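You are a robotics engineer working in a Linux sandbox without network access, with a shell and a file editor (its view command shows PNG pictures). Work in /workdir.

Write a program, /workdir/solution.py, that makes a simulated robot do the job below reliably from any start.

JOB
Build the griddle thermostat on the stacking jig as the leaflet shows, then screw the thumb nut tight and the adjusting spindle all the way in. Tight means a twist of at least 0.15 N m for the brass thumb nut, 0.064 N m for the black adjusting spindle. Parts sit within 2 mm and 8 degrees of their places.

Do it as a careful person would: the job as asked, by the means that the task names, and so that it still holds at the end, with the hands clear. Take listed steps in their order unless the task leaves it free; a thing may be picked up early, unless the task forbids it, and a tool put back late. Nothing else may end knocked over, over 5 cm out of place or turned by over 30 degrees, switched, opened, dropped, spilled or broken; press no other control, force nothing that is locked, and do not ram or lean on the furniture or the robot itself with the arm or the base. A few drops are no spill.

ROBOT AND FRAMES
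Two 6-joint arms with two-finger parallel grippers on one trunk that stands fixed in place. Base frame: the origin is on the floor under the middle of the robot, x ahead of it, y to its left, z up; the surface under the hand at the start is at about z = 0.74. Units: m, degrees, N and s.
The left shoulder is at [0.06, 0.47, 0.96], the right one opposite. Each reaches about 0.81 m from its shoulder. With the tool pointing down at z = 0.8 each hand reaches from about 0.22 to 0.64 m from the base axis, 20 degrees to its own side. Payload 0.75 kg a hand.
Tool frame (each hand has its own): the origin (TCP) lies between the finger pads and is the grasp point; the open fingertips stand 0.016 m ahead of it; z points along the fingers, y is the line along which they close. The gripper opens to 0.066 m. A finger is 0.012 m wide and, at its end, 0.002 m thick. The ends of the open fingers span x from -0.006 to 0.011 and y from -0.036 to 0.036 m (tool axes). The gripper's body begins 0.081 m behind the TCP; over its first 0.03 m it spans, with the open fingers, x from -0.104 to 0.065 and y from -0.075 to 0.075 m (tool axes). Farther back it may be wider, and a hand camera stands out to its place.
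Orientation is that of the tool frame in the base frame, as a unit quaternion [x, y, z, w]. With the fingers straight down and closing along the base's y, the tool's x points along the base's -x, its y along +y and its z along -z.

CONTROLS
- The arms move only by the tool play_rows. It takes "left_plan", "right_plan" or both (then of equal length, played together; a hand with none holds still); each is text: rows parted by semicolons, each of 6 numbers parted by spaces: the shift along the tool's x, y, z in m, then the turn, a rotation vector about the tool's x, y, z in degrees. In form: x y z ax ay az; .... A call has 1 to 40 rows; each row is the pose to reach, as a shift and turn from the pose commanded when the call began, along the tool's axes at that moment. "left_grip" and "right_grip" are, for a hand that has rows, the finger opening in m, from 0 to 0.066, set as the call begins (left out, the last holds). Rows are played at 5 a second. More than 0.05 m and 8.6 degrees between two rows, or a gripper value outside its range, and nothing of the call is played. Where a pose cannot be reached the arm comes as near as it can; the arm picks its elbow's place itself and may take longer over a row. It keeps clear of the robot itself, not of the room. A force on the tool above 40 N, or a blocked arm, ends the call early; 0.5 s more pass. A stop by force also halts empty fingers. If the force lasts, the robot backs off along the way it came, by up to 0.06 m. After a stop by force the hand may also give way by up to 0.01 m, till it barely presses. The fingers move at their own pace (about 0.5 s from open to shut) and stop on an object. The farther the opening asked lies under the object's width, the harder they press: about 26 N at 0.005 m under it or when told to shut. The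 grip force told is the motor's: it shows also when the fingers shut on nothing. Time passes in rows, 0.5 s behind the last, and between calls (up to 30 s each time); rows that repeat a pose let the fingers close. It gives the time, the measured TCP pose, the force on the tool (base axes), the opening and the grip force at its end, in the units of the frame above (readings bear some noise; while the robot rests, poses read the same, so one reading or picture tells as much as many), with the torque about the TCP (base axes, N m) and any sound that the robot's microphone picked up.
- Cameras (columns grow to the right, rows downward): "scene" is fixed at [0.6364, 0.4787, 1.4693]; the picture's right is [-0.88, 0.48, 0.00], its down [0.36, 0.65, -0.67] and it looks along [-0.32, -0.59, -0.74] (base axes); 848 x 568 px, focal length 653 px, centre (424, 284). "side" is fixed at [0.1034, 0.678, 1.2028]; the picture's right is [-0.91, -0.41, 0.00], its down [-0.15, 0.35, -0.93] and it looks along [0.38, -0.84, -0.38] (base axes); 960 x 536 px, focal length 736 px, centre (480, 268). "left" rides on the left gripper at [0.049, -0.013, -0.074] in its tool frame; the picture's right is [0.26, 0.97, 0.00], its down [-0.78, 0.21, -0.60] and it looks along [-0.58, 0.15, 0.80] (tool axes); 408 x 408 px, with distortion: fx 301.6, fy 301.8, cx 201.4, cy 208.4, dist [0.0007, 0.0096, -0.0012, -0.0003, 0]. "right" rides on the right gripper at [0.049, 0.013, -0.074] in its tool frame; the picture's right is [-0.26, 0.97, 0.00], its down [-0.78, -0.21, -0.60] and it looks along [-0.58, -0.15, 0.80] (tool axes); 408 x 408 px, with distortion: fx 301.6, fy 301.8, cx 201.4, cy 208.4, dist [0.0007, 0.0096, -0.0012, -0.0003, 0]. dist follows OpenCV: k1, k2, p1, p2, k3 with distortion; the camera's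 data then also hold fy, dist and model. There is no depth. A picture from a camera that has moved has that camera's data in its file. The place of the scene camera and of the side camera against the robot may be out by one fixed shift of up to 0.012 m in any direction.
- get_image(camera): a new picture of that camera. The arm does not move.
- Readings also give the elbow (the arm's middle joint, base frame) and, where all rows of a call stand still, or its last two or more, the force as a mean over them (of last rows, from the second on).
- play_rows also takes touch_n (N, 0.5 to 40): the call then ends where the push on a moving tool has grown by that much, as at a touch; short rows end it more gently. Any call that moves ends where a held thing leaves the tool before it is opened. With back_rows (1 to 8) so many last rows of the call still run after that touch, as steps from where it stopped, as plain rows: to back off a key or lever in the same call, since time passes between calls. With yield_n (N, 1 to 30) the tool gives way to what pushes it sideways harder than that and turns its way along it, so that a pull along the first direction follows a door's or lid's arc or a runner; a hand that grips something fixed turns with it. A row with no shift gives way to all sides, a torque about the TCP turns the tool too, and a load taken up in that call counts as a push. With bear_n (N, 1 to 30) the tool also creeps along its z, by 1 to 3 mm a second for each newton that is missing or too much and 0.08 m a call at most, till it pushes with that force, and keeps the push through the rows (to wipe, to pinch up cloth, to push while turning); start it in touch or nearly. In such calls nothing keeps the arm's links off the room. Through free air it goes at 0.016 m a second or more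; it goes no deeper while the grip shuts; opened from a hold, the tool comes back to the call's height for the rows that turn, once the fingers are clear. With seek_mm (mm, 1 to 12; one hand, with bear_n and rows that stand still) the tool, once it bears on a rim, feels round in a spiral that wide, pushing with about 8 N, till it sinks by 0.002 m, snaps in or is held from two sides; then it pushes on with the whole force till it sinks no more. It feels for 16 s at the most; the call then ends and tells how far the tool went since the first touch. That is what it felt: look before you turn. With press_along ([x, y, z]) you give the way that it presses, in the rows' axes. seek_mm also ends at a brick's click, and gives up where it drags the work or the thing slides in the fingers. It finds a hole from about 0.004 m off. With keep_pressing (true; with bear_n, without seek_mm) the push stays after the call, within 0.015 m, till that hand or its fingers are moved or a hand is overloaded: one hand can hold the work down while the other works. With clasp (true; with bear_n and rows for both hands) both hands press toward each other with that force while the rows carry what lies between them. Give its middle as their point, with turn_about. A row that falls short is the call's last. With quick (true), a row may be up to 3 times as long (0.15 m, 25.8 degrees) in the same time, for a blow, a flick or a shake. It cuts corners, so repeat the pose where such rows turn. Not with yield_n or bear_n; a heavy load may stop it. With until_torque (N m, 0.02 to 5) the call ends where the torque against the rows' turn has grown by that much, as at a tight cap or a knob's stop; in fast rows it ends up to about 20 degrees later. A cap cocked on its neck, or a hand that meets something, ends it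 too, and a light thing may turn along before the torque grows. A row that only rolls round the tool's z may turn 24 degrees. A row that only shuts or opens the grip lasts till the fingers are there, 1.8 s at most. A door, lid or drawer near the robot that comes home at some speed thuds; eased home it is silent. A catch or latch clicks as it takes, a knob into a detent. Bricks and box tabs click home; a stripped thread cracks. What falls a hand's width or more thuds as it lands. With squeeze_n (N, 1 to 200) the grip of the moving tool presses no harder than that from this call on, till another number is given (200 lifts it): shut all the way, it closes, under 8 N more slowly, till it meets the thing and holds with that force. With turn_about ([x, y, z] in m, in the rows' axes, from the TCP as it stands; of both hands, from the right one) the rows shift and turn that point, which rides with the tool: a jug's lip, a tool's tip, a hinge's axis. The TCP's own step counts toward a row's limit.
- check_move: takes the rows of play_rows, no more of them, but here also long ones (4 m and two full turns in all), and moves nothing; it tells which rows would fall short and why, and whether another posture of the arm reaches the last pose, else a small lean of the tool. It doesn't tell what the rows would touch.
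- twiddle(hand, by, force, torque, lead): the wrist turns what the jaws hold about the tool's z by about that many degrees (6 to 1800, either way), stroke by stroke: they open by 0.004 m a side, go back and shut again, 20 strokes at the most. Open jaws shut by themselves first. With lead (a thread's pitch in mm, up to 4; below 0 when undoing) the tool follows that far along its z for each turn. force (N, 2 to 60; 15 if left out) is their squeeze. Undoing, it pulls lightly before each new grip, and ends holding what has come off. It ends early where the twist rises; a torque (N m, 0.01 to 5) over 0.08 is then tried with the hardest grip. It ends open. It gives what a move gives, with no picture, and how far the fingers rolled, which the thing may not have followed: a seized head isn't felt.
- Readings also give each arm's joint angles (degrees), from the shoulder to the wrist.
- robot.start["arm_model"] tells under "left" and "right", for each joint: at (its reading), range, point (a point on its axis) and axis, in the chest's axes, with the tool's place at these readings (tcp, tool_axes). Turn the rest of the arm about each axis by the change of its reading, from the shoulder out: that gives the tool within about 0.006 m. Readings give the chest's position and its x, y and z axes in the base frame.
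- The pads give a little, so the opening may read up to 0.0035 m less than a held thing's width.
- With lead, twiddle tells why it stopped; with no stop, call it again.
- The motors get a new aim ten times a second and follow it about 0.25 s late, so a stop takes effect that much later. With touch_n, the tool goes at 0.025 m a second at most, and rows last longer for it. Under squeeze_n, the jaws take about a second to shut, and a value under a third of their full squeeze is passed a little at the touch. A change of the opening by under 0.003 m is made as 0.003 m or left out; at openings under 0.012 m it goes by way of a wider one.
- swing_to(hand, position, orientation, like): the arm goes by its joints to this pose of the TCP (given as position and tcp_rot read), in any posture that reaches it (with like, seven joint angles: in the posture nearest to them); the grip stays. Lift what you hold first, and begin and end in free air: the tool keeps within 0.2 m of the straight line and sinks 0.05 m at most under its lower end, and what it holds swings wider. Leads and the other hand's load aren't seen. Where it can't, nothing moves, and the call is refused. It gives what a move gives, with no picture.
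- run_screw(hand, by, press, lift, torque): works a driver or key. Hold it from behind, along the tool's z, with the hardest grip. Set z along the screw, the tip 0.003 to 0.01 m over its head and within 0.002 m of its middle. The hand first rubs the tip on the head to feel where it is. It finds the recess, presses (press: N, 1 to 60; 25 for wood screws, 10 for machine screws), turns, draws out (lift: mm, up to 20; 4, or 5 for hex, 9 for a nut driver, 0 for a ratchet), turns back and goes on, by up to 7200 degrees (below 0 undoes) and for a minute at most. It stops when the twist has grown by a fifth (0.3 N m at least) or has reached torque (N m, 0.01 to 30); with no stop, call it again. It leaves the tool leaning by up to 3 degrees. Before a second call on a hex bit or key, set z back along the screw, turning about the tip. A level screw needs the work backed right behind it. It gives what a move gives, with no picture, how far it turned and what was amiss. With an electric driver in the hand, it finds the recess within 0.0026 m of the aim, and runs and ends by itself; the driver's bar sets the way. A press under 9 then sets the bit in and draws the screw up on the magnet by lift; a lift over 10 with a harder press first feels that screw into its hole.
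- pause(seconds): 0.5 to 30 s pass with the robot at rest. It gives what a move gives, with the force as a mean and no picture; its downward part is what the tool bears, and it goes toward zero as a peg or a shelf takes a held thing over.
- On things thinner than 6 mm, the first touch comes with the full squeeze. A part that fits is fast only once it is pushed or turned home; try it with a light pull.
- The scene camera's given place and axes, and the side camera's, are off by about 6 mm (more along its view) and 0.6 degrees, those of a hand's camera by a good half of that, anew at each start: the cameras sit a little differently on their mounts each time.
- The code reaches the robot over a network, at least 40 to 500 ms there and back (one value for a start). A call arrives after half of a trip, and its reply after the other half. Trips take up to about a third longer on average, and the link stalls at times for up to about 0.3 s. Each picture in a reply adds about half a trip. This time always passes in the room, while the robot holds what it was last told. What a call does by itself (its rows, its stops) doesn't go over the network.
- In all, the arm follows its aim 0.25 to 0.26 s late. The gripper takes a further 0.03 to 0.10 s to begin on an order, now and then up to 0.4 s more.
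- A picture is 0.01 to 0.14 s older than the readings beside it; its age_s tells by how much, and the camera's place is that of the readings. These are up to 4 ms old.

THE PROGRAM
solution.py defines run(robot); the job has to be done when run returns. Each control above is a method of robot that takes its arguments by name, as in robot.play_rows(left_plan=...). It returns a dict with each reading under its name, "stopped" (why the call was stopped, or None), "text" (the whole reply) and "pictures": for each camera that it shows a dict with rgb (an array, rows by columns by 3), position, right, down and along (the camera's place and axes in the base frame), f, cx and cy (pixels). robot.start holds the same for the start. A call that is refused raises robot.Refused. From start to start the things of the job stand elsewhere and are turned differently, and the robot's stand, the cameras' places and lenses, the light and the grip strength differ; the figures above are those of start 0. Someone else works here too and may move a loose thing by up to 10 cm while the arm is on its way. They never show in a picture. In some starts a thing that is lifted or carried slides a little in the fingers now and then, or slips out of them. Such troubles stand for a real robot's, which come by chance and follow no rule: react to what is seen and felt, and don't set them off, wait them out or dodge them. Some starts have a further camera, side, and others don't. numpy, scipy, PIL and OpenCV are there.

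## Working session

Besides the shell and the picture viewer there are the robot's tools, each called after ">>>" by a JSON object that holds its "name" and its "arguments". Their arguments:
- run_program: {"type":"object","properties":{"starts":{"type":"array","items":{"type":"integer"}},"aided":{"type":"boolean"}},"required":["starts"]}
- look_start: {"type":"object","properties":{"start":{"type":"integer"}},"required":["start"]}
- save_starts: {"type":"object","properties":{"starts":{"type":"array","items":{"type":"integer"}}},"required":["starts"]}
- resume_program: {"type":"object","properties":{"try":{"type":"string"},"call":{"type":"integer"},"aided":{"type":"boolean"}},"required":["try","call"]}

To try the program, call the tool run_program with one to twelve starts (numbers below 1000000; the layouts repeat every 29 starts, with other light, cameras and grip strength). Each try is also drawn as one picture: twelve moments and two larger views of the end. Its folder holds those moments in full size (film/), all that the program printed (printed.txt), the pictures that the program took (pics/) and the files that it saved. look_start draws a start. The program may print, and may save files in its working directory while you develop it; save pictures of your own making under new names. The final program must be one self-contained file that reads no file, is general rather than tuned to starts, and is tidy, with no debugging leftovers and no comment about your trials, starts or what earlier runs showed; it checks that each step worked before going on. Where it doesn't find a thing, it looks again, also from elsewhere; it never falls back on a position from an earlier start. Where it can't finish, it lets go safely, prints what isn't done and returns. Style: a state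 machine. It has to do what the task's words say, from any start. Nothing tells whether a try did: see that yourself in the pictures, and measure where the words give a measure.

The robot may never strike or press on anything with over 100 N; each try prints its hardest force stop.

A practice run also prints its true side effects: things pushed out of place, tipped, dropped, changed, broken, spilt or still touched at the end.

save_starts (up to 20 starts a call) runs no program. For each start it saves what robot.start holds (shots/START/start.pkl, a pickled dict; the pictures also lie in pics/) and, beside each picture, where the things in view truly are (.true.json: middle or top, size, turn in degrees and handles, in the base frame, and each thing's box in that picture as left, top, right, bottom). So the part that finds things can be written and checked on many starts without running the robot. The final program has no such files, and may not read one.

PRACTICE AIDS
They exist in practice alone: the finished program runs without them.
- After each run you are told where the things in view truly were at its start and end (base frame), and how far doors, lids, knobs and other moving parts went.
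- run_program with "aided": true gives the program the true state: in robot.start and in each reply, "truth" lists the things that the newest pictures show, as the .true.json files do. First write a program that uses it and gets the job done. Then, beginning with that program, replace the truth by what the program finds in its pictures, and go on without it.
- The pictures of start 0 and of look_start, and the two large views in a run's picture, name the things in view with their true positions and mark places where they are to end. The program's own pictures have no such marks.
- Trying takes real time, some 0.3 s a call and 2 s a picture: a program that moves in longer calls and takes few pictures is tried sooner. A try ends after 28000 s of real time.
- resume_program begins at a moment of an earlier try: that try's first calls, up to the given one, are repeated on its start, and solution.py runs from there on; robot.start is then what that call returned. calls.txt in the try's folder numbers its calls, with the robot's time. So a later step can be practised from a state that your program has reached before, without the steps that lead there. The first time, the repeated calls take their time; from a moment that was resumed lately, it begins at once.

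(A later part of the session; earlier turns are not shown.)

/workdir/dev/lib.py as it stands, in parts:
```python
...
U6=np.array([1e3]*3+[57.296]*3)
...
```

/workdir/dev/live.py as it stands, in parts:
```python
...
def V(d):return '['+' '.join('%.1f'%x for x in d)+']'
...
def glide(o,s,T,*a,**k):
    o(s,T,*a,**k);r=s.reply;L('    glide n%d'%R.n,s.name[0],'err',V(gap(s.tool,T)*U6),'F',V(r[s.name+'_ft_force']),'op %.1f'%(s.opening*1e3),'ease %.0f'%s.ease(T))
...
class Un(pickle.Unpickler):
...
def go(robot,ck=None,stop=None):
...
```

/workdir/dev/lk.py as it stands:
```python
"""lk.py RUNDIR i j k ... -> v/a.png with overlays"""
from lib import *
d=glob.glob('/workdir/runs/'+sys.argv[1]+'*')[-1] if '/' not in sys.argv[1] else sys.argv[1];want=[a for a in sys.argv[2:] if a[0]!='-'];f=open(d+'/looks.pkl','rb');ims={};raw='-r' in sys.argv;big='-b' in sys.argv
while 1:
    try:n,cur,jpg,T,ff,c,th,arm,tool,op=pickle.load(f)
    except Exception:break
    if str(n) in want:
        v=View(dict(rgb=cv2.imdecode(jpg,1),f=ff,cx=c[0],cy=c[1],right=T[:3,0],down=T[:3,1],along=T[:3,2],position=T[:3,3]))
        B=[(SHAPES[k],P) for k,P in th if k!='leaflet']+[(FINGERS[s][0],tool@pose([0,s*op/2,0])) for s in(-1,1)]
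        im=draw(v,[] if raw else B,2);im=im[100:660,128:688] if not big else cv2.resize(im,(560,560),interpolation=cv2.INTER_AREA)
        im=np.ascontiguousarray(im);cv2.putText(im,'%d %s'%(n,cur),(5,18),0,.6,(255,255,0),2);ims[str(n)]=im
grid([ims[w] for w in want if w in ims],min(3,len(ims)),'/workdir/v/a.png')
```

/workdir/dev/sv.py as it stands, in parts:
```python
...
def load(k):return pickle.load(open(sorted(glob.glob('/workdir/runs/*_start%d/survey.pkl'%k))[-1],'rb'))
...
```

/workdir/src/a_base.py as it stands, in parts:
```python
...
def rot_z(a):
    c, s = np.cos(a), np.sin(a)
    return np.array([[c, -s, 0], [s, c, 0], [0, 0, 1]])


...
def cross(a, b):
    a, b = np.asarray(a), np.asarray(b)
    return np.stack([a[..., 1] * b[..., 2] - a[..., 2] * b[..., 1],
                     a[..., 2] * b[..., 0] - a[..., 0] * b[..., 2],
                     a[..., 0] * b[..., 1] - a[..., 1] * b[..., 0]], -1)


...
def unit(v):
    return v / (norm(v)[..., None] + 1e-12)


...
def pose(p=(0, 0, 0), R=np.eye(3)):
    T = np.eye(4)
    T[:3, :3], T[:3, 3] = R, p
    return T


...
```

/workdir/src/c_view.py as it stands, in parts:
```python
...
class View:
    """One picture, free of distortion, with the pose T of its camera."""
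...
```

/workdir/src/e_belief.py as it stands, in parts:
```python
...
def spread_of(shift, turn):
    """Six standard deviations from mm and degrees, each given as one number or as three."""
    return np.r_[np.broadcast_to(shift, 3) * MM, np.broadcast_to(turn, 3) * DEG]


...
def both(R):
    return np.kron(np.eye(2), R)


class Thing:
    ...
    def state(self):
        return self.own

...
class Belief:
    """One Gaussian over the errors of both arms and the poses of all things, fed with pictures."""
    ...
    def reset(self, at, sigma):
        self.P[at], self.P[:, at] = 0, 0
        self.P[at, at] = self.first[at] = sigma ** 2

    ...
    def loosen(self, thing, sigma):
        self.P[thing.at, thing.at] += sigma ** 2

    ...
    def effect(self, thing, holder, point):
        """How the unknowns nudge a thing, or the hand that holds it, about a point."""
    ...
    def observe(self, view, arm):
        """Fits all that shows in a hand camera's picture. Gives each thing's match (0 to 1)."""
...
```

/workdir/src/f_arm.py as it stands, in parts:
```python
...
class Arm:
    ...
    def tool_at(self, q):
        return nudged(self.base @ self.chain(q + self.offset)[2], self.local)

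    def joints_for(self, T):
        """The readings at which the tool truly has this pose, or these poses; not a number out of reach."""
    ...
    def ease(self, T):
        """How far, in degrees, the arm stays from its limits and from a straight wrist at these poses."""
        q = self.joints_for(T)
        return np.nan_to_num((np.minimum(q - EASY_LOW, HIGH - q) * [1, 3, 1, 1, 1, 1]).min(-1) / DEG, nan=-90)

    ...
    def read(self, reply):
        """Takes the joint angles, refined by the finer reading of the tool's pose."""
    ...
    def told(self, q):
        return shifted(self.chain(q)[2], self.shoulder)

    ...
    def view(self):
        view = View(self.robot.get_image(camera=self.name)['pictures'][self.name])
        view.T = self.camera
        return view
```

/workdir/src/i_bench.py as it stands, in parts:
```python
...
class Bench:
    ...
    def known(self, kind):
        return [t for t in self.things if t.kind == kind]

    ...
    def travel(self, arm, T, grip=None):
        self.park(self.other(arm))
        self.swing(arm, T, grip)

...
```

```bash
cd /workdir && ls runs/024_start29 | head -80 | tr '\n' ' '; echo; sed -n 30,110p runs/024_start29/log.txt | cut -c1-220
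```

```text
calls.txt ck172_choose.pkl ck176_pick.pkl ck194_choose.pkl ck198_pick.pkl ck210_thread.pkl ck226_check.pkl ck229_choose.pkl ck234_pick.pkl ck244_thread.pkl ck261_check.pkl ck264_choose.pkl ck268_pick.pkl ck279_thread.pkl ck300_check.pkl ck303_choose.pkl ck307_pick.pkl ck318_thread.pkl ck335_check.pkl ck338_choose.pkl ck343_pick.pkl ck353_thread.pkl ck380_check.pkl ck383_choose.pkl ck388_pick.pkl ck398_thread.pkl ck415_check.pkl ck418_choose.pkl ck422_pick.pkl ck433_thread.pkl ck449_check.pkl ck452_choose.pkl ck456_pick.pkl ck468_thread.pkl ck485_check.pkl ck488_choose.pkl ck492_pick.pkl ck502_thread.pkl ck51_choose.pkl ck521_check.pkl ck524_choose.pkl ck528_pick.pkl ck539_thread.pkl ck557_check.pkl ck55_pick.pkl ck560_screw.pkl ck621_choose.pkl ck625_pick.pkl ck638_thread.pkl ck666_check.pkl ck669_screw.pkl ck673_check.pkl ck676_screw.pkl ck679_check.pkl ck682_screw.pkl ck687_check.pkl ck691_screw.pkl ck694_check.pkl ck697_screw.pkl ck702_check.pkl ck706_screw.pkl ck709_check.pkl ck712_screw.pkl ck717_check.pkl ck721_screw.pkl ck724_check.pkl ck727_screw.pkl ck732_check.pkl ck736_screw.pkl ck76_choose.pkl ck80_pick.pkl ck92_thread.pkl film film.png log.txt looks.pkl pics printed.txt solution.py 
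   carry table left score -0.4 tip [-4.0 0.2 29.9] z [-0.97  0.   -0.25] w25 to [526.6 80.0 742.1] y29
== lay_down n68 t231 cpu50 bracket spindle
    glide n69 l err [0.4 0.1 0.6 -0.1 -0.4 -0.1] F [5.8 -6.1 -0.6] op 24.2 ease 32
    look 76 l cam [-0.3 -0.1 -0.2 -0.1 -0.0 0.1] part [0.1 0.1 0.1 -0.1 0.2 -0.1] *spind 0.72
    glide n72 l err [-1.7 0.1 -1.0 0.2 0.2 0.0] F [-1.2 0.2 -0.4] op 24.2 ease 23
    glide n73 l err [-0.2 -0.0 2.8 0.1 0.1 -0.2] F [-9.1 7.2 1.3] op 24.2 ease 21
    glide n74 l err [0.8 0.2 2.1 -0.1 -0.1 0.1] F [8.4 -7.3 2.7] op 24.2 ease 19
    glide n76 l err [0.3 0.1 -1.3 -0.0 -0.3 -0.0] F [7.4 -6.9 0.0] op 31.2 ease 22
== choose n76 t256 cpu50 bracket spindle
== locate n76 t256 cpu50 bracket bracket
    look 77 l cam [-0.3 0.0 -0.1 0.1 -0.0 -0.0] part [0.0 0.0 0.0 0.0 0.0 0.0] 
    look 78 l cam [-0.4 -0.2 0.3 -0.1 -0.1 0.0] part [0.0 0.0 0.0 0.0 0.0 0.0] 
     finds [371.8 -108.6 762.1] y-13 t0 c0.82 e0.74 w1.10 | [371.7 -108.5 762.4] y-13 t0 c0.82 e0.75 w1.08 | [376.3 -110.1 765.9] y-13 t7 c0.75 e0.49 w0.80
   find 1 in 2 : bracket [371.8 -108.6 762.1] y-13 t0 0.9s
    look 79 l cam [-0.2 0.0 -0.2 0.1 -0.0 0.0] part [0.0 0.0 0.0 0.0 0.0 0.0] 
    look 80 l cam [-0.3 -0.2 0.3 -0.1 -0.0 0.0] part [0.0 0.0 0.0 0.0 0.0 0.0] 
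== plan n80 t264 cpu51 bracket bracket
   carry goal right score -0.3 tip [0.0 0.0 20.0] z [-0.12  0.21 -0.97] w6 to [502.4 -7.2 754.0] y-89
== pick n80 t264 cpu52 bracket bracket
    glide n83 r err [-0.6 -0.6 -0.2 0.0 -0.0 0.1] F [-0.3 0.2 -0.8] op 14.9 ease 43
    look 81 r cam [0.1 -0.0 -0.1 0.0 -0.0 0.0] part [-0.1 -0.0 0.0 0.0 0.0 -0.1] *brack 0.75
    glide n85 r err [-0.1 -0.5 0.5 -0.1 0.1 -0.1] F [-0.2 1.3 -0.4] op 14.9 ease 40
    look 82 r cam [-0.4 0.1 0.0 0.0 -0.0 0.0] part [0.0 -0.0 -0.0 0.0 0.0 0.0] *brack 0.69
    glide n87 r err [-0.6 -0.5 0.0 -0.1 0.1 -0.1] F [0.0 -1.2 -0.5] op 14.9 ease 39
    glide n88 r err [-0.4 0.8 1.1 0.2 0.0 0.0] F [0.7 0.1 -0.5] op 14.9 ease 38
    glide n89 r err [-0.9 -0.3 -0.2 -0.1 0.2 0.2] F [0.0 0.3 -1.6] op 14.9 ease 38
    glide n91 r err [0.7 0.3 -0.5 0.1 -0.1 0.1] F [2.2 2.5 -1.7] op 4.2 ease 42
    look 83 r cam [-0.0 -0.0 -0.0 0.0 -0.0 0.0] part [1.0 -0.0 0.2 0.1 0.4 -0.3] *brack 0.79
== route n92 t293 cpu52 bracket bracket
   carry goal right score -0.3 tip [0.1 -0.1 19.4] z [-0.12  0.21 -0.97] w6 to [502.4 -7.2 754.0] y-89
== thread n92 t293 cpu52 bracket bracket
    glide n93 r err [-1.1 -0.9 -1.0 -0.1 0.2 -0.0] F [0.7 0.3 -0.3] op 4.2 ease 48
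    glide n96 r err [-0.1 -1.1 0.7 0.0 -0.0 0.0] F [4.5 3.2 -0.6] op 4.2 ease 14
    look 84 r cam [-0.3 0.1 -0.1 0.0 0.0 -0.0] part [0.1 0.1 0.3 -0.2 0.4 -0.1] *brack 0.59
    glide n98 r err [0.0 0.8 1.0 0.1 -0.2 -0.1] F [-5.6 -7.3 1.5] op 4.2 ease 14
    look 85 r cam [-0.1 -0.3 -0.1 -0.0 -0.0 -0.0] part [0.2 -0.0 -0.2 0.2 1.4 -0.0] *brack 0.37
    glide n100 r err [-2.1 0.4 -0.5 0.1 0.1 0.1] F [-8.3 -8.1 1.3] op 4.2 ease 12
    look 86 r cam [0.4 -0.2 0.1 -0.0 0.0 0.0] part [0.5 -0.0 0.6 0.1 1.2 -1.1] *brack 0.55
    dip False trims 5 [0.0 1.8 2.2] F [1.6 3.1 8.0]
    glide n108 r err [-2.5 1.0 -1.1 -0.2 0.2 -0.1] F [-8.9 -10.1 0.7] op 4.2 ease 5
    look 87 r cam [-0.0 0.0 0.0 -0.0 -0.0 0.0] part [-0.1 -0.1 0.1 0.1 -0.1 0.5] jig 0.25 spind 0.11 *brack 0.62
    dip False trims 5 [0.4 1.7 1.8] F [-5.8 -6.0 5.0]
    glide n116 r err [-0.3 1.0 -3.4 0.2 -0.0 -0.1] F [0.7 3.2 0.9] op 4.3 ease 6
    look 88 r cam [-0.0 0.0 0.0 -0.0 -0.0 0.0] part [0.2 0.1 0.1 -0.1 0.0 0.6] jig 0.25 spind 0.14 *brack 0.38
    dip False trims 5 [1.9 1.2 1.6] F [-8.3 -7.5 4.8]
    glide n124 r err [-1.1 0.1 -0.8 -0.2 0.1 0.2] F [-9.9 -9.8 0.6] op 4.2 ease 6
    look 89 r cam [-0.0 0.0 0.0 -0.0 -0.0 0.0] part [0.1 0.1 0.2 -0.4 0.5 0.6] jig 0.27 spind 0.18 *brack 0.37
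    dip False trims 5 [1.5 1.4 1.4] F [-8.4 -8.5 5.3]
    glide n132 r err [-0.7 -0.4 -1.4 -0.1 0.2 0.1] F [-8.6 -9.7 0.2] op 4.2 ease 3
    look 90 r cam [-0.0 0.0 0.0 -0.0 -0.0 0.0] part [0.0 0.1 0.0 -0.2 0.1 0.3] jig 0.21 spind 0.14 *brack 0.35
    dip False trims 2 [1.0 0.6 1.2] F [-7.3 -7.9 4.3]
    glide n137 r err [0.1 0.1 -4.1 -0.0 0.1 0.2] F [6.8 8.4 2.6] op 4.2 ease 3
    look 91 r cam [-0.0 0.0 0.0 -0.0 -0.0 0.0] part [0.0 -0.0 -0.0 -0.0 -0.0 -0.0] jig 0.19 spind 0.13 *brack 0.29
    dip False trims 5 [0.6 0.3 0.6] F [-7.4 -7.0 3.9]
    glide n145 r err [0.6 -1.0 -4.2 -0.1 -0.0 -0.4] F [3.0 2.9 -0.1] op 4.5 ease 3
    look 92 r cam [-0.0 0.0 -0.0 -0.0 -0.0 0.0] part [0.0 -0.0 0.0 -0.0 -0.0 -0.0] jig 0.19 spind 0.17 *brack 0.27
    dip False trims 5 [1.8 0.3 0.4] F [-7.3 -7.1 4.0]
    glide n153 r err [-0.1 -1.3 -3.2 -0.3 0.0 -0.3] F [-5.0 -4.9 -0.5] op 4.5 ease 3
    look 93 r cam [-0.0 0.0 -0.0 -0.0 -0.0 0.0] part [0.0 -0.0 0.0 -0.0 -0.0 -0.0] jig 0.23 spind 0.13 *brack 0.28
    dip False trims 3 [0.5 0.1 -0.4] F [-6.9 -6.3 4.0]
    glide n159 r err [-0.2 -0.1 -5.3 -0.1 0.0 -0.2] F [3.8 4.6 1.3] op 4.5 ease 3
    look 94 r cam [-0.0 0.0 -0.0 -0.0 -0.0 0.0] part [0.0 -0.0 0.0 -0.0 -0.0 0.0] jig 0.22 spind 0.17 *brack 0.26
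    dip False trims 3 [0.1 0.0 -0.4] F [-2.9 -1.3 5.5]
== route n165 t402 cpu54 bracket bracket
   carry table right score 0.1 tip [0.0 -0.2 20.2] z [-0.09  0.15 -0.98] w6 to [486.0 -120.0 740.0] y180
== lay_down n165 t402 cpu55 bracket bracket
    look 95 r cam [0.1 -0.1 0.1 0.0 -0.0 -0.0] part [0.0 -0.0 0.0 -0.0 -0.0 0.0] *brack 0.25
    look 96 r cam [0.0 -0.0 0.0 0.0 0.0 -0.0] part [0.5 -0.3 -0.2 0.0 0.9 0.3] *brack 0.50
    glide n168 r err [-0.5 -0.1 -0.6 -0.0 0.3 0.1] F [0.9 0.1 -0.2] op 4.5 ease 29
    glide n169 r err [-0.4 -0.5 -0.5 0.0 0.2 0.1] F [2.9 2.1 -0.9] op 4.5 ease 29
    glide n170 r err [1.4 0.6 2.3 0.2 -0.1 0.1] F [0.7 0.6 1.0] op 4.2 ease 27
    glide n172 r err [0.1 0.9 -0.1 0.3 -0.0 0.1] F [6.3 6.3 -0.5] op 12.2 ease 27
== choose n172 t420 cpu55 bracket bracket
== locate n172 t420 cpu55 bracket bracket
    look 97 r cam [0.0 -0.3 0.1 -0.0 -0.0 -0.1] part [0.0 0.0 0.0 0.0 0.0 0.0] 
    look 98 r cam [0.2 -0.2 -0.1 0.0 -0.0 -0.0] part [0.0 0.0 0.0 0.0 0.0 0.0] 
     finds [471.5 -120.6 762.1] y-180 t0 c0.71 e0.79 w1.12 | [471.5 -120.6 762.1] y-180 t0 c0.71 e0.79 w1.12 | [471.6 -120.6 762.1] y-180 t0 c0.71 e0.80 w1.10
   find 1 in 2 : bracket [471.5 -120.6 762.1] y-180 t0 0.6s
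    look 99 r cam [0.1 -0.2 0.1 -0.0 0.0 -0.1] part [0.0 0.0 0.0 0.0 0.0 0.0] 
    look 100 r cam [0.1 -0.3 -0.0 0.0 -0.0 0.0] part [0.0 0.0 0.0 0.0 0.0 0.0] 
== plan n176 t427 cpu56 bracket bracket
```

```bash
cd /workdir && ls -la --time-style=full-iso runs/024_start29/ck* runs/024_start29/log.txt runs/024_start30/log.txt | awk '{print $7,$9}' | sort | cut -c1-8,19- | awk 'NR%4==1'; grep -n "^==" runs/024_start30/log.txt | awk '{printf "%s %s %s %s | ", $2,$3,$4,$6}' | cut -c1-4000
```

```text
17:42:53 runs/024_start29/ck51_choose.pkl
17:44:07 runs/024_start29/ck92_thread.pkl
17:46:17 runs/024_start29/ck198_pick.pkl
17:47:01 runs/024_start29/ck234_pick.pkl
17:47:45 runs/024_start29/ck268_pick.pkl
17:48:39 runs/024_start29/ck307_pick.pkl
17:49:33 runs/024_start29/ck343_pick.pkl
17:50:42 runs/024_start29/ck388_pick.pkl
17:51:46 runs/024_start29/ck422_pick.pkl
17:52:50 runs/024_start29/ck456_pick.pkl
17:54:17 runs/024_start29/ck492_pick.pkl
17:55:20 runs/024_start29/ck528_pick.pkl
18:11:44 runs/024_start29/ck621_choose.pkl
18:13:09 runs/024_start29/ck669_screw.pkl
18:13:27 runs/024_start29/ck682_screw.pkl
18:13:43 runs/024_start29/ck697_screw.pkl
18:13:59 runs/024_start29/ck712_screw.pkl
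18:14:15 runs/024_start29/ck727_screw.pkl
19:03:40 runs/024_start30/log.txt
start n0 t0 bracket | survey_fixtures n2 t2 bracket | survey_parts n42 t128 bracket | choose n51 t166 bracket | locate n51 t166 bracket | plan n55 t208 bracket | pick n55 t208 bracket | route n67 t234 bracket | thread n67 t234 bracket | lower n80 t257 bracket | check n85 t264 bracket | choose n88 t271 bimetal | locate n88 t271 bimetal | plan n93 t288 bimetal | pick n93 t288 bimetal | route n103 t309 bimetal | thread n103 t309 bimetal | lower n116 t331 bimetal | check n123 t343 bimetal | choose n126 t349 tube | locate n126 t349 tube | plan n130 t356 tube | pick n130 t356 tube | route n141 t376 tube | thread n141 t376 tube | lower n168 t418 tube | check n175 t430 tube | choose n178 t437 ring | locate n178 t437 ring | plan n183 t454 ring | pick n183 t454 ring | route n195 t476 ring | thread n195 t476 ring | lower n208 t502 ring | check n214 t512 ring | choose n217 t519 brass | locate n217 t519 brass | plan n222 t536 brass | pick n222 t536 brass | route n232 t557 brass | thread n232 t557 brass | lower n249 t585 brass | check n254 t593 brass | choose n257 t598 ring | locate n257 t598 ring | plan n262 t614 ring | pick n262 t614 ring | route n276 t652 ring | thread n276 t652 ring | lower n299 t700 ring | check n304 t708 ring | choose n307 t714 copper | locate n307 t714 copper | plan n311 t722 copper | pick n311 t722 copper | route n322 t752 copper | thread n322 t752 copper | lower n334 t779 copper | check n339 t786 copper | choose n342 t792 ring | locate n342 t792 ring | plan n346 t800 ring | pick n346 t800 ring | route n356 t823 ring | thread n356 t823 ring | lower n371 t849 ring | check n376 t856 ring | choose n379 t862 bridge | locate n379 t862 bridge | plan n384 t878 bridge | pick n384 t878 bridge |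 route n394 t898 bridge | thread n394 t898 bridge | lower n408 t923 bridge | check n413 t931 bridge | choose n416 t937 nut | locate n416 t937 nut | plan n420 t946 nut | pick n420 t946 nut | route n431 t973 nut | thread n431 t973 nut | lower n449 t1005 nut | check n454 t1012 nut | screw n457 t1019 nut | choose n518 t1339 spindle | locate n518 t1339 spindle | plan n522 t1347 spindle | pick n522 t1347 spindle | route n532 t1366 spindle | thread n532 t1366 spindle | lower n545 t1391 spindle | check n550 t1398 spindle | screw n553 t1404 spindle | choose n731 t2647 spindle | finish n731 t2647 spindle | 
```

```bash
cd /workdir/dev && export OPENBLAS_NUM_THREADS=1 && python3 lk.py 024_start29 83 84 85 86 87 90
```

```text
(no output)
```

View /workdir/v/a.png

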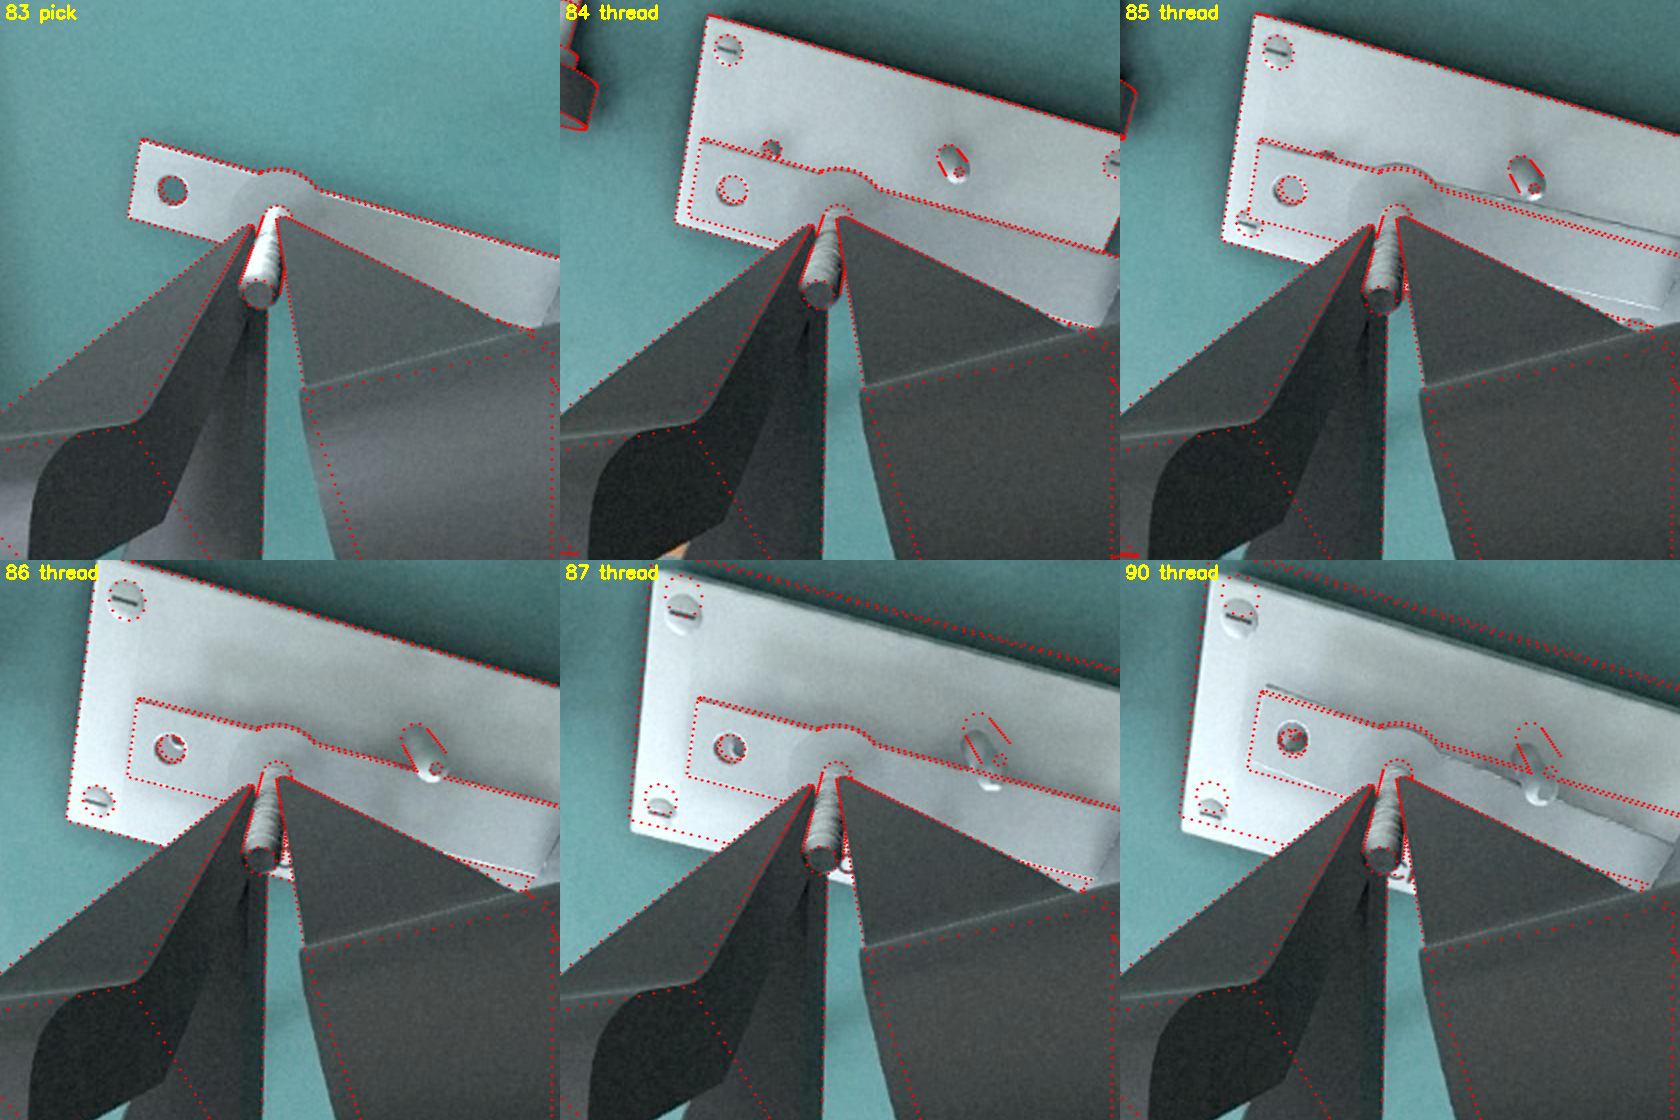

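```bash
cd /workdir/dev && export OPENBLAS_NUM_THREADS=1 && cat > ck.py <<'E'
"""helpers: load checkpoints and looks offline"""
import live
from lib import *
def load_ck(path):
    return live.Un(open(path,'rb')).load()
def looks(run):
    f=open('/workdir/runs/'+run+'/looks.pkl','rb')
    while 1:
        try:yield pickle.load(f)
        except Exception:return
def view_of(l):
    n,cur,jpg,T,ff,c,th,arm,tool,op=l[:10]
    return View(dict(rgb=cv2.imdecode(jpg,1),f=ff,cx=c[0],cy=c[1],right=T[:3,0],down=T[:3,1],along=T[:3,2],position=T[:3,3]))
E
cat > t22.py <<'E'
from ck import *
job,_=load_ck('/workdir/runs/024_start29/ck92_thread.pkl')
a=job.arms[1];print('off',a.offset/DEG,gap(a.base,pose(a.shoulder))*U6)
for l in looks('024_start29'):
    if l[0] in list(range(81,97))+list(range(262,285)) and l[7]=='right':print(l[0],l[1],a.joints_for(l[8])/DEG)
E
python3 t22.py; sed -n 93,112p ../runs/024_start29/calls.txt | cut -c1-200
```

```text
off [ 0.46 -0.21 -0.15 -0.13 -4.02 -0.71] [ 0.46 -2.27  1.03 -0.18  0.28  0.06]
81 pick [ 44.68  30.1   97.21  16.97  51.25 107.98]
82 pick [ 44.69  33.11  97.67  17.99  48.02 106.91]
83 pick [ 44.69  31.47  97.32  17.64  49.61 107.27]
84 thread [  47.44   59.8    35.24   -4.35   75.95 -160.67]
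85 thread [  47.44   61.39   35.24   -4.19   74.49 -160.45]
86 thread [  47.39   65.14   32.19   -3.72   75.37 -160.7 ]
87 thread [  47.48   68.19   25.9    -3.61   80.04 -159.56]
88 thread [  47.33   68.03   26.72   -3.63   78.83 -160.16]
89 thread [  47.31   67.77   26.7    -3.54   79.47 -161.16]
90 thread [  47.02   68.79   24.66   -2.82   80.86 -162.15]
91 thread [  46.95   69.41   23.94   -2.66   80.84 -162.69]
92 thread [  46.92   69.24   24.29   -2.89   80.73 -162.14]
93 thread [  46.98   69.     24.57   -2.98   80.86 -162.21]
94 thread [  47.     69.31   24.37   -2.8    80.57 -162.28]
95 lay_down [ 43.31  49.46  52.67 -10.28  84.63 -73.98]
96 lay_down [ 43.3   49.45  52.68 -10.27  84.62 -73.98]
271 screw [ 36.5   61.33  27.37  19.42  90.66 -76.99]
272 check [ 36.5   61.36  27.29  19.41  90.7  -76.96]
273 check [ 52.93  47.75  55.06 -21.54  76.52   5.26]
274 screw [ 36.57  62.15  26.    19.57  91.66 -76.88]
275 check [ 36.57  62.05  26.21  19.56  91.5  -76.89]
276 check [ 52.83  47.76  54.95 -21.47  76.39   5.17]
277 screw [ 36.55  62.45  25.32  19.53  92.03 -76.65]
278 screw [ 36.35  61.99  31.72  19.82  86.76 -79.34]
279 check [ 36.35  61.93  31.82  19.81  86.71 -79.42]
280 check [ 52.94  47.95  54.72 -21.36  76.64   5.16]
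281 screw [ 36.53  61.73  26.89  19.55  90.85 -76.84]
282 check [ 36.53  61.8   26.76  19.55  90.89 -76.79]
283 check [ 53.01  47.59  55.29 -21.4   76.21   5.39]
284 screw [ 36.66  61.52  26.95  19.51  91.02 -76.95]
93 296.3 s play_rows
94 305.2 s play_rows
95 309.7 s play_rows
96 311.2 s play_rows
97 311.4 s get_image
98 313.3 s play_rows
99 313.5 s get_image
100 316.1 s play_rows
101 316.2 s get_image
102 317.7 s play_rows
103 319.0 s play_rows
104 320.4 s play_rows
105 321.6 s play_rows
106 322.9 s play_rows
107 324.9 s play_rows
108 326.2 s play_rows
109 326.4 s get_image
110 327.9 s play_rows
111 329.2 s play_rows
112 330.6 s play_rows
```

```bash
cd /workdir/dev && export OPENBLAS_NUM_THREADS=1 && cat > t22.py <<'E'
from ck import *
import copy
Belief.observe=Belief.observe
for ckf,ids in(('ck92_thread',range(83,97)),('ck669_screw',(271,274,277,278,281,284))):
  for l in looks('024_start29'):
    if l[0] in ids and l[7]=='right':
        job,_=load_ck('/workdir/runs/024_start29/%s.pkl'%ckf);a=job.arms[1];B=job.belief
        live.JOB[0]=job;live.LOG=open('/dev/null','w');live.LOOKS=open('/dev/null','wb')
        a.q=a.joints_for(l[8]);a.tool=a.tool_at(a.q);a.opening=l[9]
        for t,(k,T) in zip(B.things,l[6]):
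            t.own=inv(a.tool)@T if t.holder else T
        B.reset(a.at[18:],spread_of(3,1))
        if job.part.holder:B.loosen(job.part,spread_of(1,2))
        T0=a.tool;m=B.observe(view_of(l),a);d=gap(a.tool,T0)
        J=a.effect(T0[:3,3])[:,:6]
        print(l[0],'q',a.q/DEG,'d',d*U6,'dq',np.linalg.solve(J,d)/DEG,' '.join('%s %.2f'%(t.kind[:4],x) for t,x in m.items())[:60])
E
python3 t22.py
```

```text
(no output)
```

```bash
cd /workdir/dev && export OPENBLAS_NUM_THREADS=1 && sed -i 's/^from ck import \*/from ck import *\nfrom builtins import print/' t22.py && echo "from builtins import print" >> ck.py && python3 t22.py
```

```text
83 q [ 44.69  31.47  97.32  17.64  49.61 107.27] d [ 0.   -0.01 -0.   -0.    0.   -0.01] dq [-0.    0.   -0.   -0.    0.    0.01] brac 0.79
84 q [  47.44   59.8    35.24   -4.35   75.95 -160.67] d [-0.01 -0.07  0.01  0.05  0.02 -0.03] dq [-0.02 -0.07  0.13  0.04 -0.09  0.02] jig 0.87 ring 0.91 spin 0.70 brac 0.61
85 q [  47.44   61.39   35.24   -4.19   74.49 -160.45] d [-0.09 -0.05 -0.02 -0.07 -0.04 -0.01] dq [ 0.03  0.    0.   -0.08  0.03  0.04] jig 0.83 spin 0.72 brac 0.60
86 q [  47.39   65.14   32.19   -3.72   75.37 -160.7 ] d [ 0.04 -0.06  0.19 -0.02 -0.04  0.02] dq [ 0.01 -0.06  0.08 -0.04 -0.04 -0.  ] jig 0.77 spin 0.70 brac 0.66
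87 q [  47.48   68.19   25.9    -3.61   80.04 -159.56] d [ 3.52  0.7   0.66 -0.16  0.07  0.22] dq [-0.2   2.5  -5.16  0.06  2.79 -0.61] jig 0.77 spin 0.70 brac 0.64
88 q [  47.33   68.03   26.72   -3.63   78.83 -160.16] d [ 2.92  0.88  0.56 -0.13  0.2   0.1 ] dq [-0.18  2.34 -4.84  0.16  2.7  -0.47] jig 0.78 spin 0.69 brac 0.61
89 q [  47.31   67.77   26.7    -3.54   79.47 -161.16] d [ 3.1   0.73  0.42 -0.1   0.1   0.13] dq [-0.18  2.16 -4.43  0.11  2.38 -0.48] jig 0.75 spin 0.72 brac 0.42
90 q [  47.02   68.79   24.66   -2.82   80.86 -162.15] d [ 4.46  0.68  0.83 -0.1   0.15  0.12] dq [-0.29  3.3  -6.8   0.16  3.65 -0.61] jig 0.79 spin 0.73 brac 0.39
91 q [  46.95   69.41   23.94   -2.66   80.84 -162.69] d [ 4.2   1.24  0.58 -0.25  0.12  0.14] dq [-0.2   3.98 -8.14  0.03  4.4  -0.56] jig 0.79 spin 0.72 brac 0.35
92 q [  46.92   69.24   24.29   -2.89   80.73 -162.14] d [ 3.81  1.09  0.81 -0.22  0.08  0.16] dq [-0.18  3.39 -6.99  0.01  3.79 -0.54] jig 0.79 spin 0.73 brac 0.27
93 q [  46.98   69.     24.57   -2.98   80.86 -162.21] d [ 4.31  0.84  0.79 -0.13  0.09  0.17] dq [-0.25  3.27 -6.73  0.1   3.59 -0.63] jig 0.79 spin 0.72 brac 0.26
94 q [  47.     69.31   24.37   -2.8    80.57 -162.28] d [ 4.37  1.16  0.78 -0.23  0.13  0.15] dq [-0.22  3.86 -7.94  0.06  4.31 -0.6 ] jig 0.78 spin 0.71 brac 0.25
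95 q [ 43.31  49.46  52.67 -10.28  84.63 -73.98] d [ 0.12 -0.1   0.01  0.05  0.07 -0.  ] dq [-0.04  0.02 -0.05  0.08  0.03 -0.07] jig 0.82 tray 0.94 rack 0.77 ring 0.80 ring 0.92 brac 0.27
96 q [ 43.3   49.45  52.68 -10.27  84.62 -73.98] d [ 0.1  -0.07  0.    0.03  0.06  0.01] dq [-0.03  0.03 -0.06  0.06  0.04 -0.06] jig 0.79 tray 0.94 rack 0.77 ring 0.80 ring 0.92 brac 0.52
271 q [ 36.53  61.18  27.61  19.45  90.5  -77.13] d [ 2.24 -0.29  1.01 -0.06 -0.26  0.43] dq [-0.1   1.07 -2.33 -0.19  1.21 -0.14] jig 0.85 rack 0.75 brac 0.54 bime 0.66 bras 0.37 ring 0.69 c
274 q [ 36.61  61.99  26.26  19.6   91.49 -77.02] d [ 3.45 -0.66  1.08 -0.06 -0.11  0.49] dq [-0.23  2.05 -4.28 -0.09  2.3   0.04] jig 0.81 rack 0.81 brac 0.63 bime 0.52 bras 0.46 ring 0.58 c
277 q [ 36.59  62.29  25.59  19.57  91.86 -76.8 ] d [ 3.26 -0.95  1.16 -0.04 -0.06  0.45] dq [-0.25  1.92 -4.03 -0.04  2.2   0.03] jig 0.83 rack 0.75 brac 0.63 bime 0.47 bras 0.40 ring 0.67 c
278 q [ 36.39  61.86  31.92  19.85  86.62 -79.47] d [ 0.08 -0.62  0.44  0.04 -0.18  0.16] dq [-0.03 -0.38  0.65 -0.05 -0.35 -0.33] jig 0.83 rack 0.76 brac 0.58 bime 0.48 ring 0.28 bras 0.59 r
281 q [ 36.57  61.58  27.13  19.59  90.68 -76.98] d [ 2.93 -0.63  0.96 -0.02 -0.2   0.46] dq [-0.19  1.41 -3.   -0.12  1.57 -0.13] jig 0.85 rack 0.74 brac 0.54 bime 0.65 bras 0.44 ring 0.80 c
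284 q [ 36.7   61.37  27.19  19.55  90.86 -77.09] d [ 2.64 -0.96  0.9   0.04 -0.21  0.41] dq [-0.21  0.96 -2.07 -0.06  1.08 -0.28] jig 0.84 rack 0.74 brac 0.48 bime 0.36 bras 0.33 ring 0.75 c
```

```bash
cd /workdir/dev && export OPENBLAS_NUM_THREADS=1 && cat > t23.py <<'E'
from ck import *
for c in('ck669_screw','ck673_check','ck679_check'):
    job,_=load_ck('/workdir/runs/024_start29/%s.pkl'%c);a=job.arms[1];r=a.reply
    if c=='ck673_check':print(r['text'])
    q=np.delete(r['right_joint angles'],2)*DEG
    print(c,q/DEG,a.q/DEG,(a.told(q)[:3,3]-r['right_position'])*1e3,r['chest position'],r['chest axes'])
E
python3 t23.py
```

```text
ck669_screw [ 23.1 -22.8 126.4   0.2  80.8  24.2] [ 23.09 -22.8  126.43   0.19  80.8   24.2 ] [0.1  0.12 0.15] [0.0, -0.0, 0.96] [[1.0, 0.0, 0.0], [0.0, 1.0, 0.0], [0.0, 0.0, 1.0]]
t: 1583.7
left_position: [0.2694, 0.3877, 0.99]
left_tcp_rot: [-0.02, 0.999, 0.04, 0.015]
left_ft_force: [0.5, 1.3, -0.1]
left_mean force: [0.11, 0.19, -0.19]
left_torque: [-0.06, -0.01, 0.02]
left_opening: 0.0659
left_gripper_force: 0.1
left_joint angles: [25.7, -23.6, 0.0, 127.0, -5.0, 77.2, 29.1]
left_elbow: [0.0009, 0.4979, 1.2592]
right_position: [0.4966, -0.0636, 0.8699]
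right_tcp_rot: [0.827, -0.536, -0.157, -0.063]
right_ft_force: [13.1, 9.0, -1.5]
right_mean force: [9.61, 7.05, -0.98]
right_torque: [0.05, 0.05, 0.1]
right_opening: 0.0339
right_gripper_force: 0.1
right_joint angles: [36.5, 61.0, 0.0, 28.2, 19.5, 90.4, -77.4]
right_elbow: [0.2939, -0.297, 1.0539]
right joints allow a turn about the tool's z of: [250.0, -90.0]
chest position: [0.0, -0.0, 0.96]
chest axes: [[1.0, 0.0, 0.0], [0.0, 1.0, 0.0], [0.0, 0.0, 1.0]]
ck673_check [ 36.5  61.   28.2  19.5  90.4 -77.4] [ 36.53  60.91  28.18  19.5   90.43 -77.37] [ 0.12 -0.3  -1.05] [0.0, -0.0, 0.96] [[1.0, 0.0, 0.0], [0.0, 1.0, 0.0], [0.0, 0.0, 1.0]]
ck679_check [ 36.6  61.9  26.5  19.7  91.6 -77.3] [ 36.6   61.88  26.51  19.68  91.64 -77.3 ] [ 0.06  0.14 -0.13] [0.0, -0.0, 0.96] [[1.0, 0.0, 0.0], [0.0, 1.0, 0.0], [0.0, 0.0, 1.0]]
```

```bash
cd /workdir/dev && export OPENBLAS_NUM_THREADS=1 && ls ../runs/024_start29/pics | wc -l; ls ../runs/024_start29/pics | sed -n 100,112p; cat > t23.py <<'E'
from ck import *
fs=sorted(glob.glob('/workdir/runs/024_start29/pics/*right.json'));print(len(fs),fs[:3]);print(open(fs[5]).read()[:600])
E
python3 t23.py
```

```text
462
207_right.png
209_right.json
209_right.png
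213_right.json
213_right.png
215_right.json
215_right.png
220_right.json
220_right.png
223_right.json
223_right.png
231_right.json
231_right.png
162 ['/workdir/runs/024_start29/pics/000_right.json', '/workdir/runs/024_start29/pics/025_right.json', '/workdir/runs/024_start29/pics/027_right.json']
{"position": [0.4986, -0.2337, 1.0], "right": [-0.9566, 0.2125, -0.1995], "down": [0.1282, 0.9215, 0.3664], "along": [0.2617, 0.3249, -0.9088], "f": 301.6, "cx": 201.4, "cy": 208.4, "fy": 301.8, "dist": [0.0007, 0.0096, -0.0012, -0.0003, 0], "model": "radial", "age_s": 0.108}
```

```bash
cd /workdir/dev && export OPENBLAS_NUM_THREADS=1 && cat > t23.py <<'E'
from ck import *
job,_=load_ck('/workdir/runs/024_start29/ck92_thread.pkl');a=job.arms[1]
axes = np.array([[0.256 * -1, 0.9667, 0], [-0.7756, 0.2052 * -1, -0.597], [-0.577, 0.153 * -1, 0.802]]);u,_,vt=np.linalg.svd(axes.T);M=pose([0.0486,0.013,-0.0738],u@vt)
L={l[0]:l for l in looks('024_start29') if 83<=l[0]<=96}
fs=sorted(glob.glob('/workdir/runs/024_start29/pics/*right.json'));fs=[f for f in fs if 90<int(f.split('/')[-1][:3])<170]
print([f.split('/')[-1][:3] for f in fs])
for f,k in zip(fs,sorted(L)):
    j=json.load(open(f));T=pose(j['position'],np.array([j['right'],j['down'],j['along']]).T)
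    q=a.joints_for(L[k][8]);print(k,f[-14:],gap(T,a.told(q)@M)*U6,j['age_s'])
E
python3 t23.py
```

```text
['110', '112', '119', '125', '127', '129', '138', '146', '155', '163', '169']
83 110_right.json [-2.08 -1.54 10.33 -0.29 -0.04  0.14] 0.103
84 112_right.json [-170.3   -69.5   -47.8     5.13    4.     77.47] 0.107
85 119_right.json [-170.42  -70.28  -16.22    5.4     3.38   77.86] 0.102
86 125_right.json [-2.54 -3.11 41.06  0.87 -1.72  0.11] 0.112
87 127_right.json [-2.53 -2.75 25.13  1.68 -2.57  1.35] 0.121
88 129_right.json [-3.5  -0.8   2.51  0.53 -0.76  0.91] 0.126
89 138_right.json [-1.93  0.27 -0.66  0.    0.05 -1.29] 0.123
90 146_right.json [-1.85  0.17 -1.86  0.24 -1.08 -1.43] 0.127
91 155_right.json [-3.29 -0.36  2.92 -0.18 -0.83 -0.94] 0.109
92 163_right.json [-2.43  0.69  2.48  0.04 -0.02  0.18] 0.118
93 169_right.json [-0.7   1.3  -1.36  0.36 -0.04  0.52] 0.096
```

```bash
cd /workdir/dev && export OPENBLAS_NUM_THREADS=1 && cat > t23.py <<'E'
from ck import *
job,_=load_ck('/workdir/runs/024_start29/ck92_thread.pkl');a=job.arms[1]
axes = np.array([[0.256 * -1, 0.9667, 0], [-0.7756, 0.2052 * -1, -0.597], [-0.577, 0.153 * -1, 0.802]]);u,_,vt=np.linalg.svd(axes.T);M=pose([0.0486,0.013,-0.0738],u@vt)
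L={l[0]:l for l in looks('024_start29') if 83<=l[0]<=96}
fs=sorted(glob.glob('/workdir/runs/024_start29/pics/*right.json'));fs=[f for f in fs if 90<int(f.split('/')[-1][:3])<220]
I=np.array([cv2.imread(f[:-4]+'png')[...,::-1] for f in fs]).astype(int)
for k in sorted(L):
    e=np.abs(I-cv2.imdecode(L[k][2],1)).mean((1,2,3));f=fs[e.argmin()]
    j=json.load(open(f));T=pose(j['position'],np.array([j['right'],j['down'],j['along']]).T)
    q=a.joints_for(L[k][8]);print(k,f[-14:],'%.1f'%e.min(),gap(T,a.told(q)@M)*U6,j['age_s'])
E
python3 t23.py
```

```text
83 119_right.json 1.7 [-1.08 -0.64  0.03  0.02  0.03  0.07] 0.102
84 125_right.json 2.0 [-0.9  -0.3  -0.3   0.04 -0.11  0.06] 0.112
85 127_right.json 1.9 [-0.82 -0.08 -0.22 -0.04 -0.1   0.07] 0.121
86 129_right.json 2.0 [-1.04  0.19 -0.14 -0.   -0.09  0.09] 0.126
87 138_right.json 2.0 [-1.13  0.25 -0.27  0.01 -0.08  0.15] 0.123
88 146_right.json 1.9 [-1.2   0.1  -0.19  0.03 -0.08  0.08] 0.127
89 155_right.json 2.0 [-1.03  0.07 -0.56  0.07 -0.08  0.09] 0.109
90 163_right.json 2.0 [-1.15  0.07 -0.26  0.02 -0.1   0.08] 0.118
91 169_right.json 2.0 [-0.99  0.04 -0.38  0.01 -0.1   0.1 ] 0.096
92 177_right.json 2.0 [-1.23  0.19 -0.32 -0.04 -0.08  0.08] 0.111
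93 186_right.json 2.0 [-0.9   0.3   0.04  0.03 -0.1   0.13] 0.109
94 192_right.json 2.0 [-0.89 -0.02 -0.1   0.05 -0.12  0.08] 0.126
95 200_right.json 2.0 [-1.32  0.02 -0.52  0.02 -0.07  0.13] 0.105
96 200_right.json 2.0 [-1.33  0.07 -0.52  0.   -0.07  0.14] 0.105
```

```bash
cd /workdir && cat > solution.py <<'E'
import os,sys
os.environ['OPENBLAS_NUM_THREADS']='1'
sys.path.insert(0,'/workdir/dev')
import live
from lib import *
import copy
from builtins import print
def stretch(s):
    b=s.bench;B=s.belief;jig=b.known('jig')[0];out=[]
    for arm in s.arms:
        rad=unit((jig.T[:3,3]-arm.shoulder)*[1,1,0]);first=True
        for q3 in (70,55,45,40,36,33,31,29,27,25,23,21,19,22,26,30,34,40,50):
            # wrist at fixed height, tool leaning so that the camera keeps the jig in view
            r=0.606*np.cos((q3-11.31)*DEG/2);w=arm.shoulder+rad*np.sqrt(r*r-0.12**2)+UP*0.12
            z=unit(jig.T[:3,3]+rad*0.03-w);y=cross(UP,rad)*-1;R=np.c_[cross(y,z),y,z]
            T=pose(w+z*HAND,R)
            if not arm.ease(T)>0:T=T@pose(R=rot_z(np.pi-0.3))
            if not arm.ease(T)>0:continue
            if first:b.travel(arm,T,0.066);first=False
            else:arm.glide(T)
            v=arm.view();P=B.P.copy();st=[(n,n.state()) for n in s.arms+s.things]
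            B.reset(arm.at[18:],spread_of(4,1));T0=arm.tool;m=B.observe(v,arm);d=gap(arm.tool,T0)
            d=both(np.c_[rad,cross(UP,rad),UP].T)@d
            live.L('S',arm.name,live.V(arm.q/DEG),np.round(d*U6,2),'%.2f'%m.get(jig,0))
            out.append((arm.name,arm.q,arm.reply['text'],arm.tool,T0))
            B.P=P
            for n,x in st:n.set(x,np.zeros(24 if n in s.arms else 6))
    pickle.dump(out,open('stretch.pkl','wb'))
    return None
Job.survey_parts=stretch
def run(robot):live.go(robot)
E
```

```text
(no output)
```

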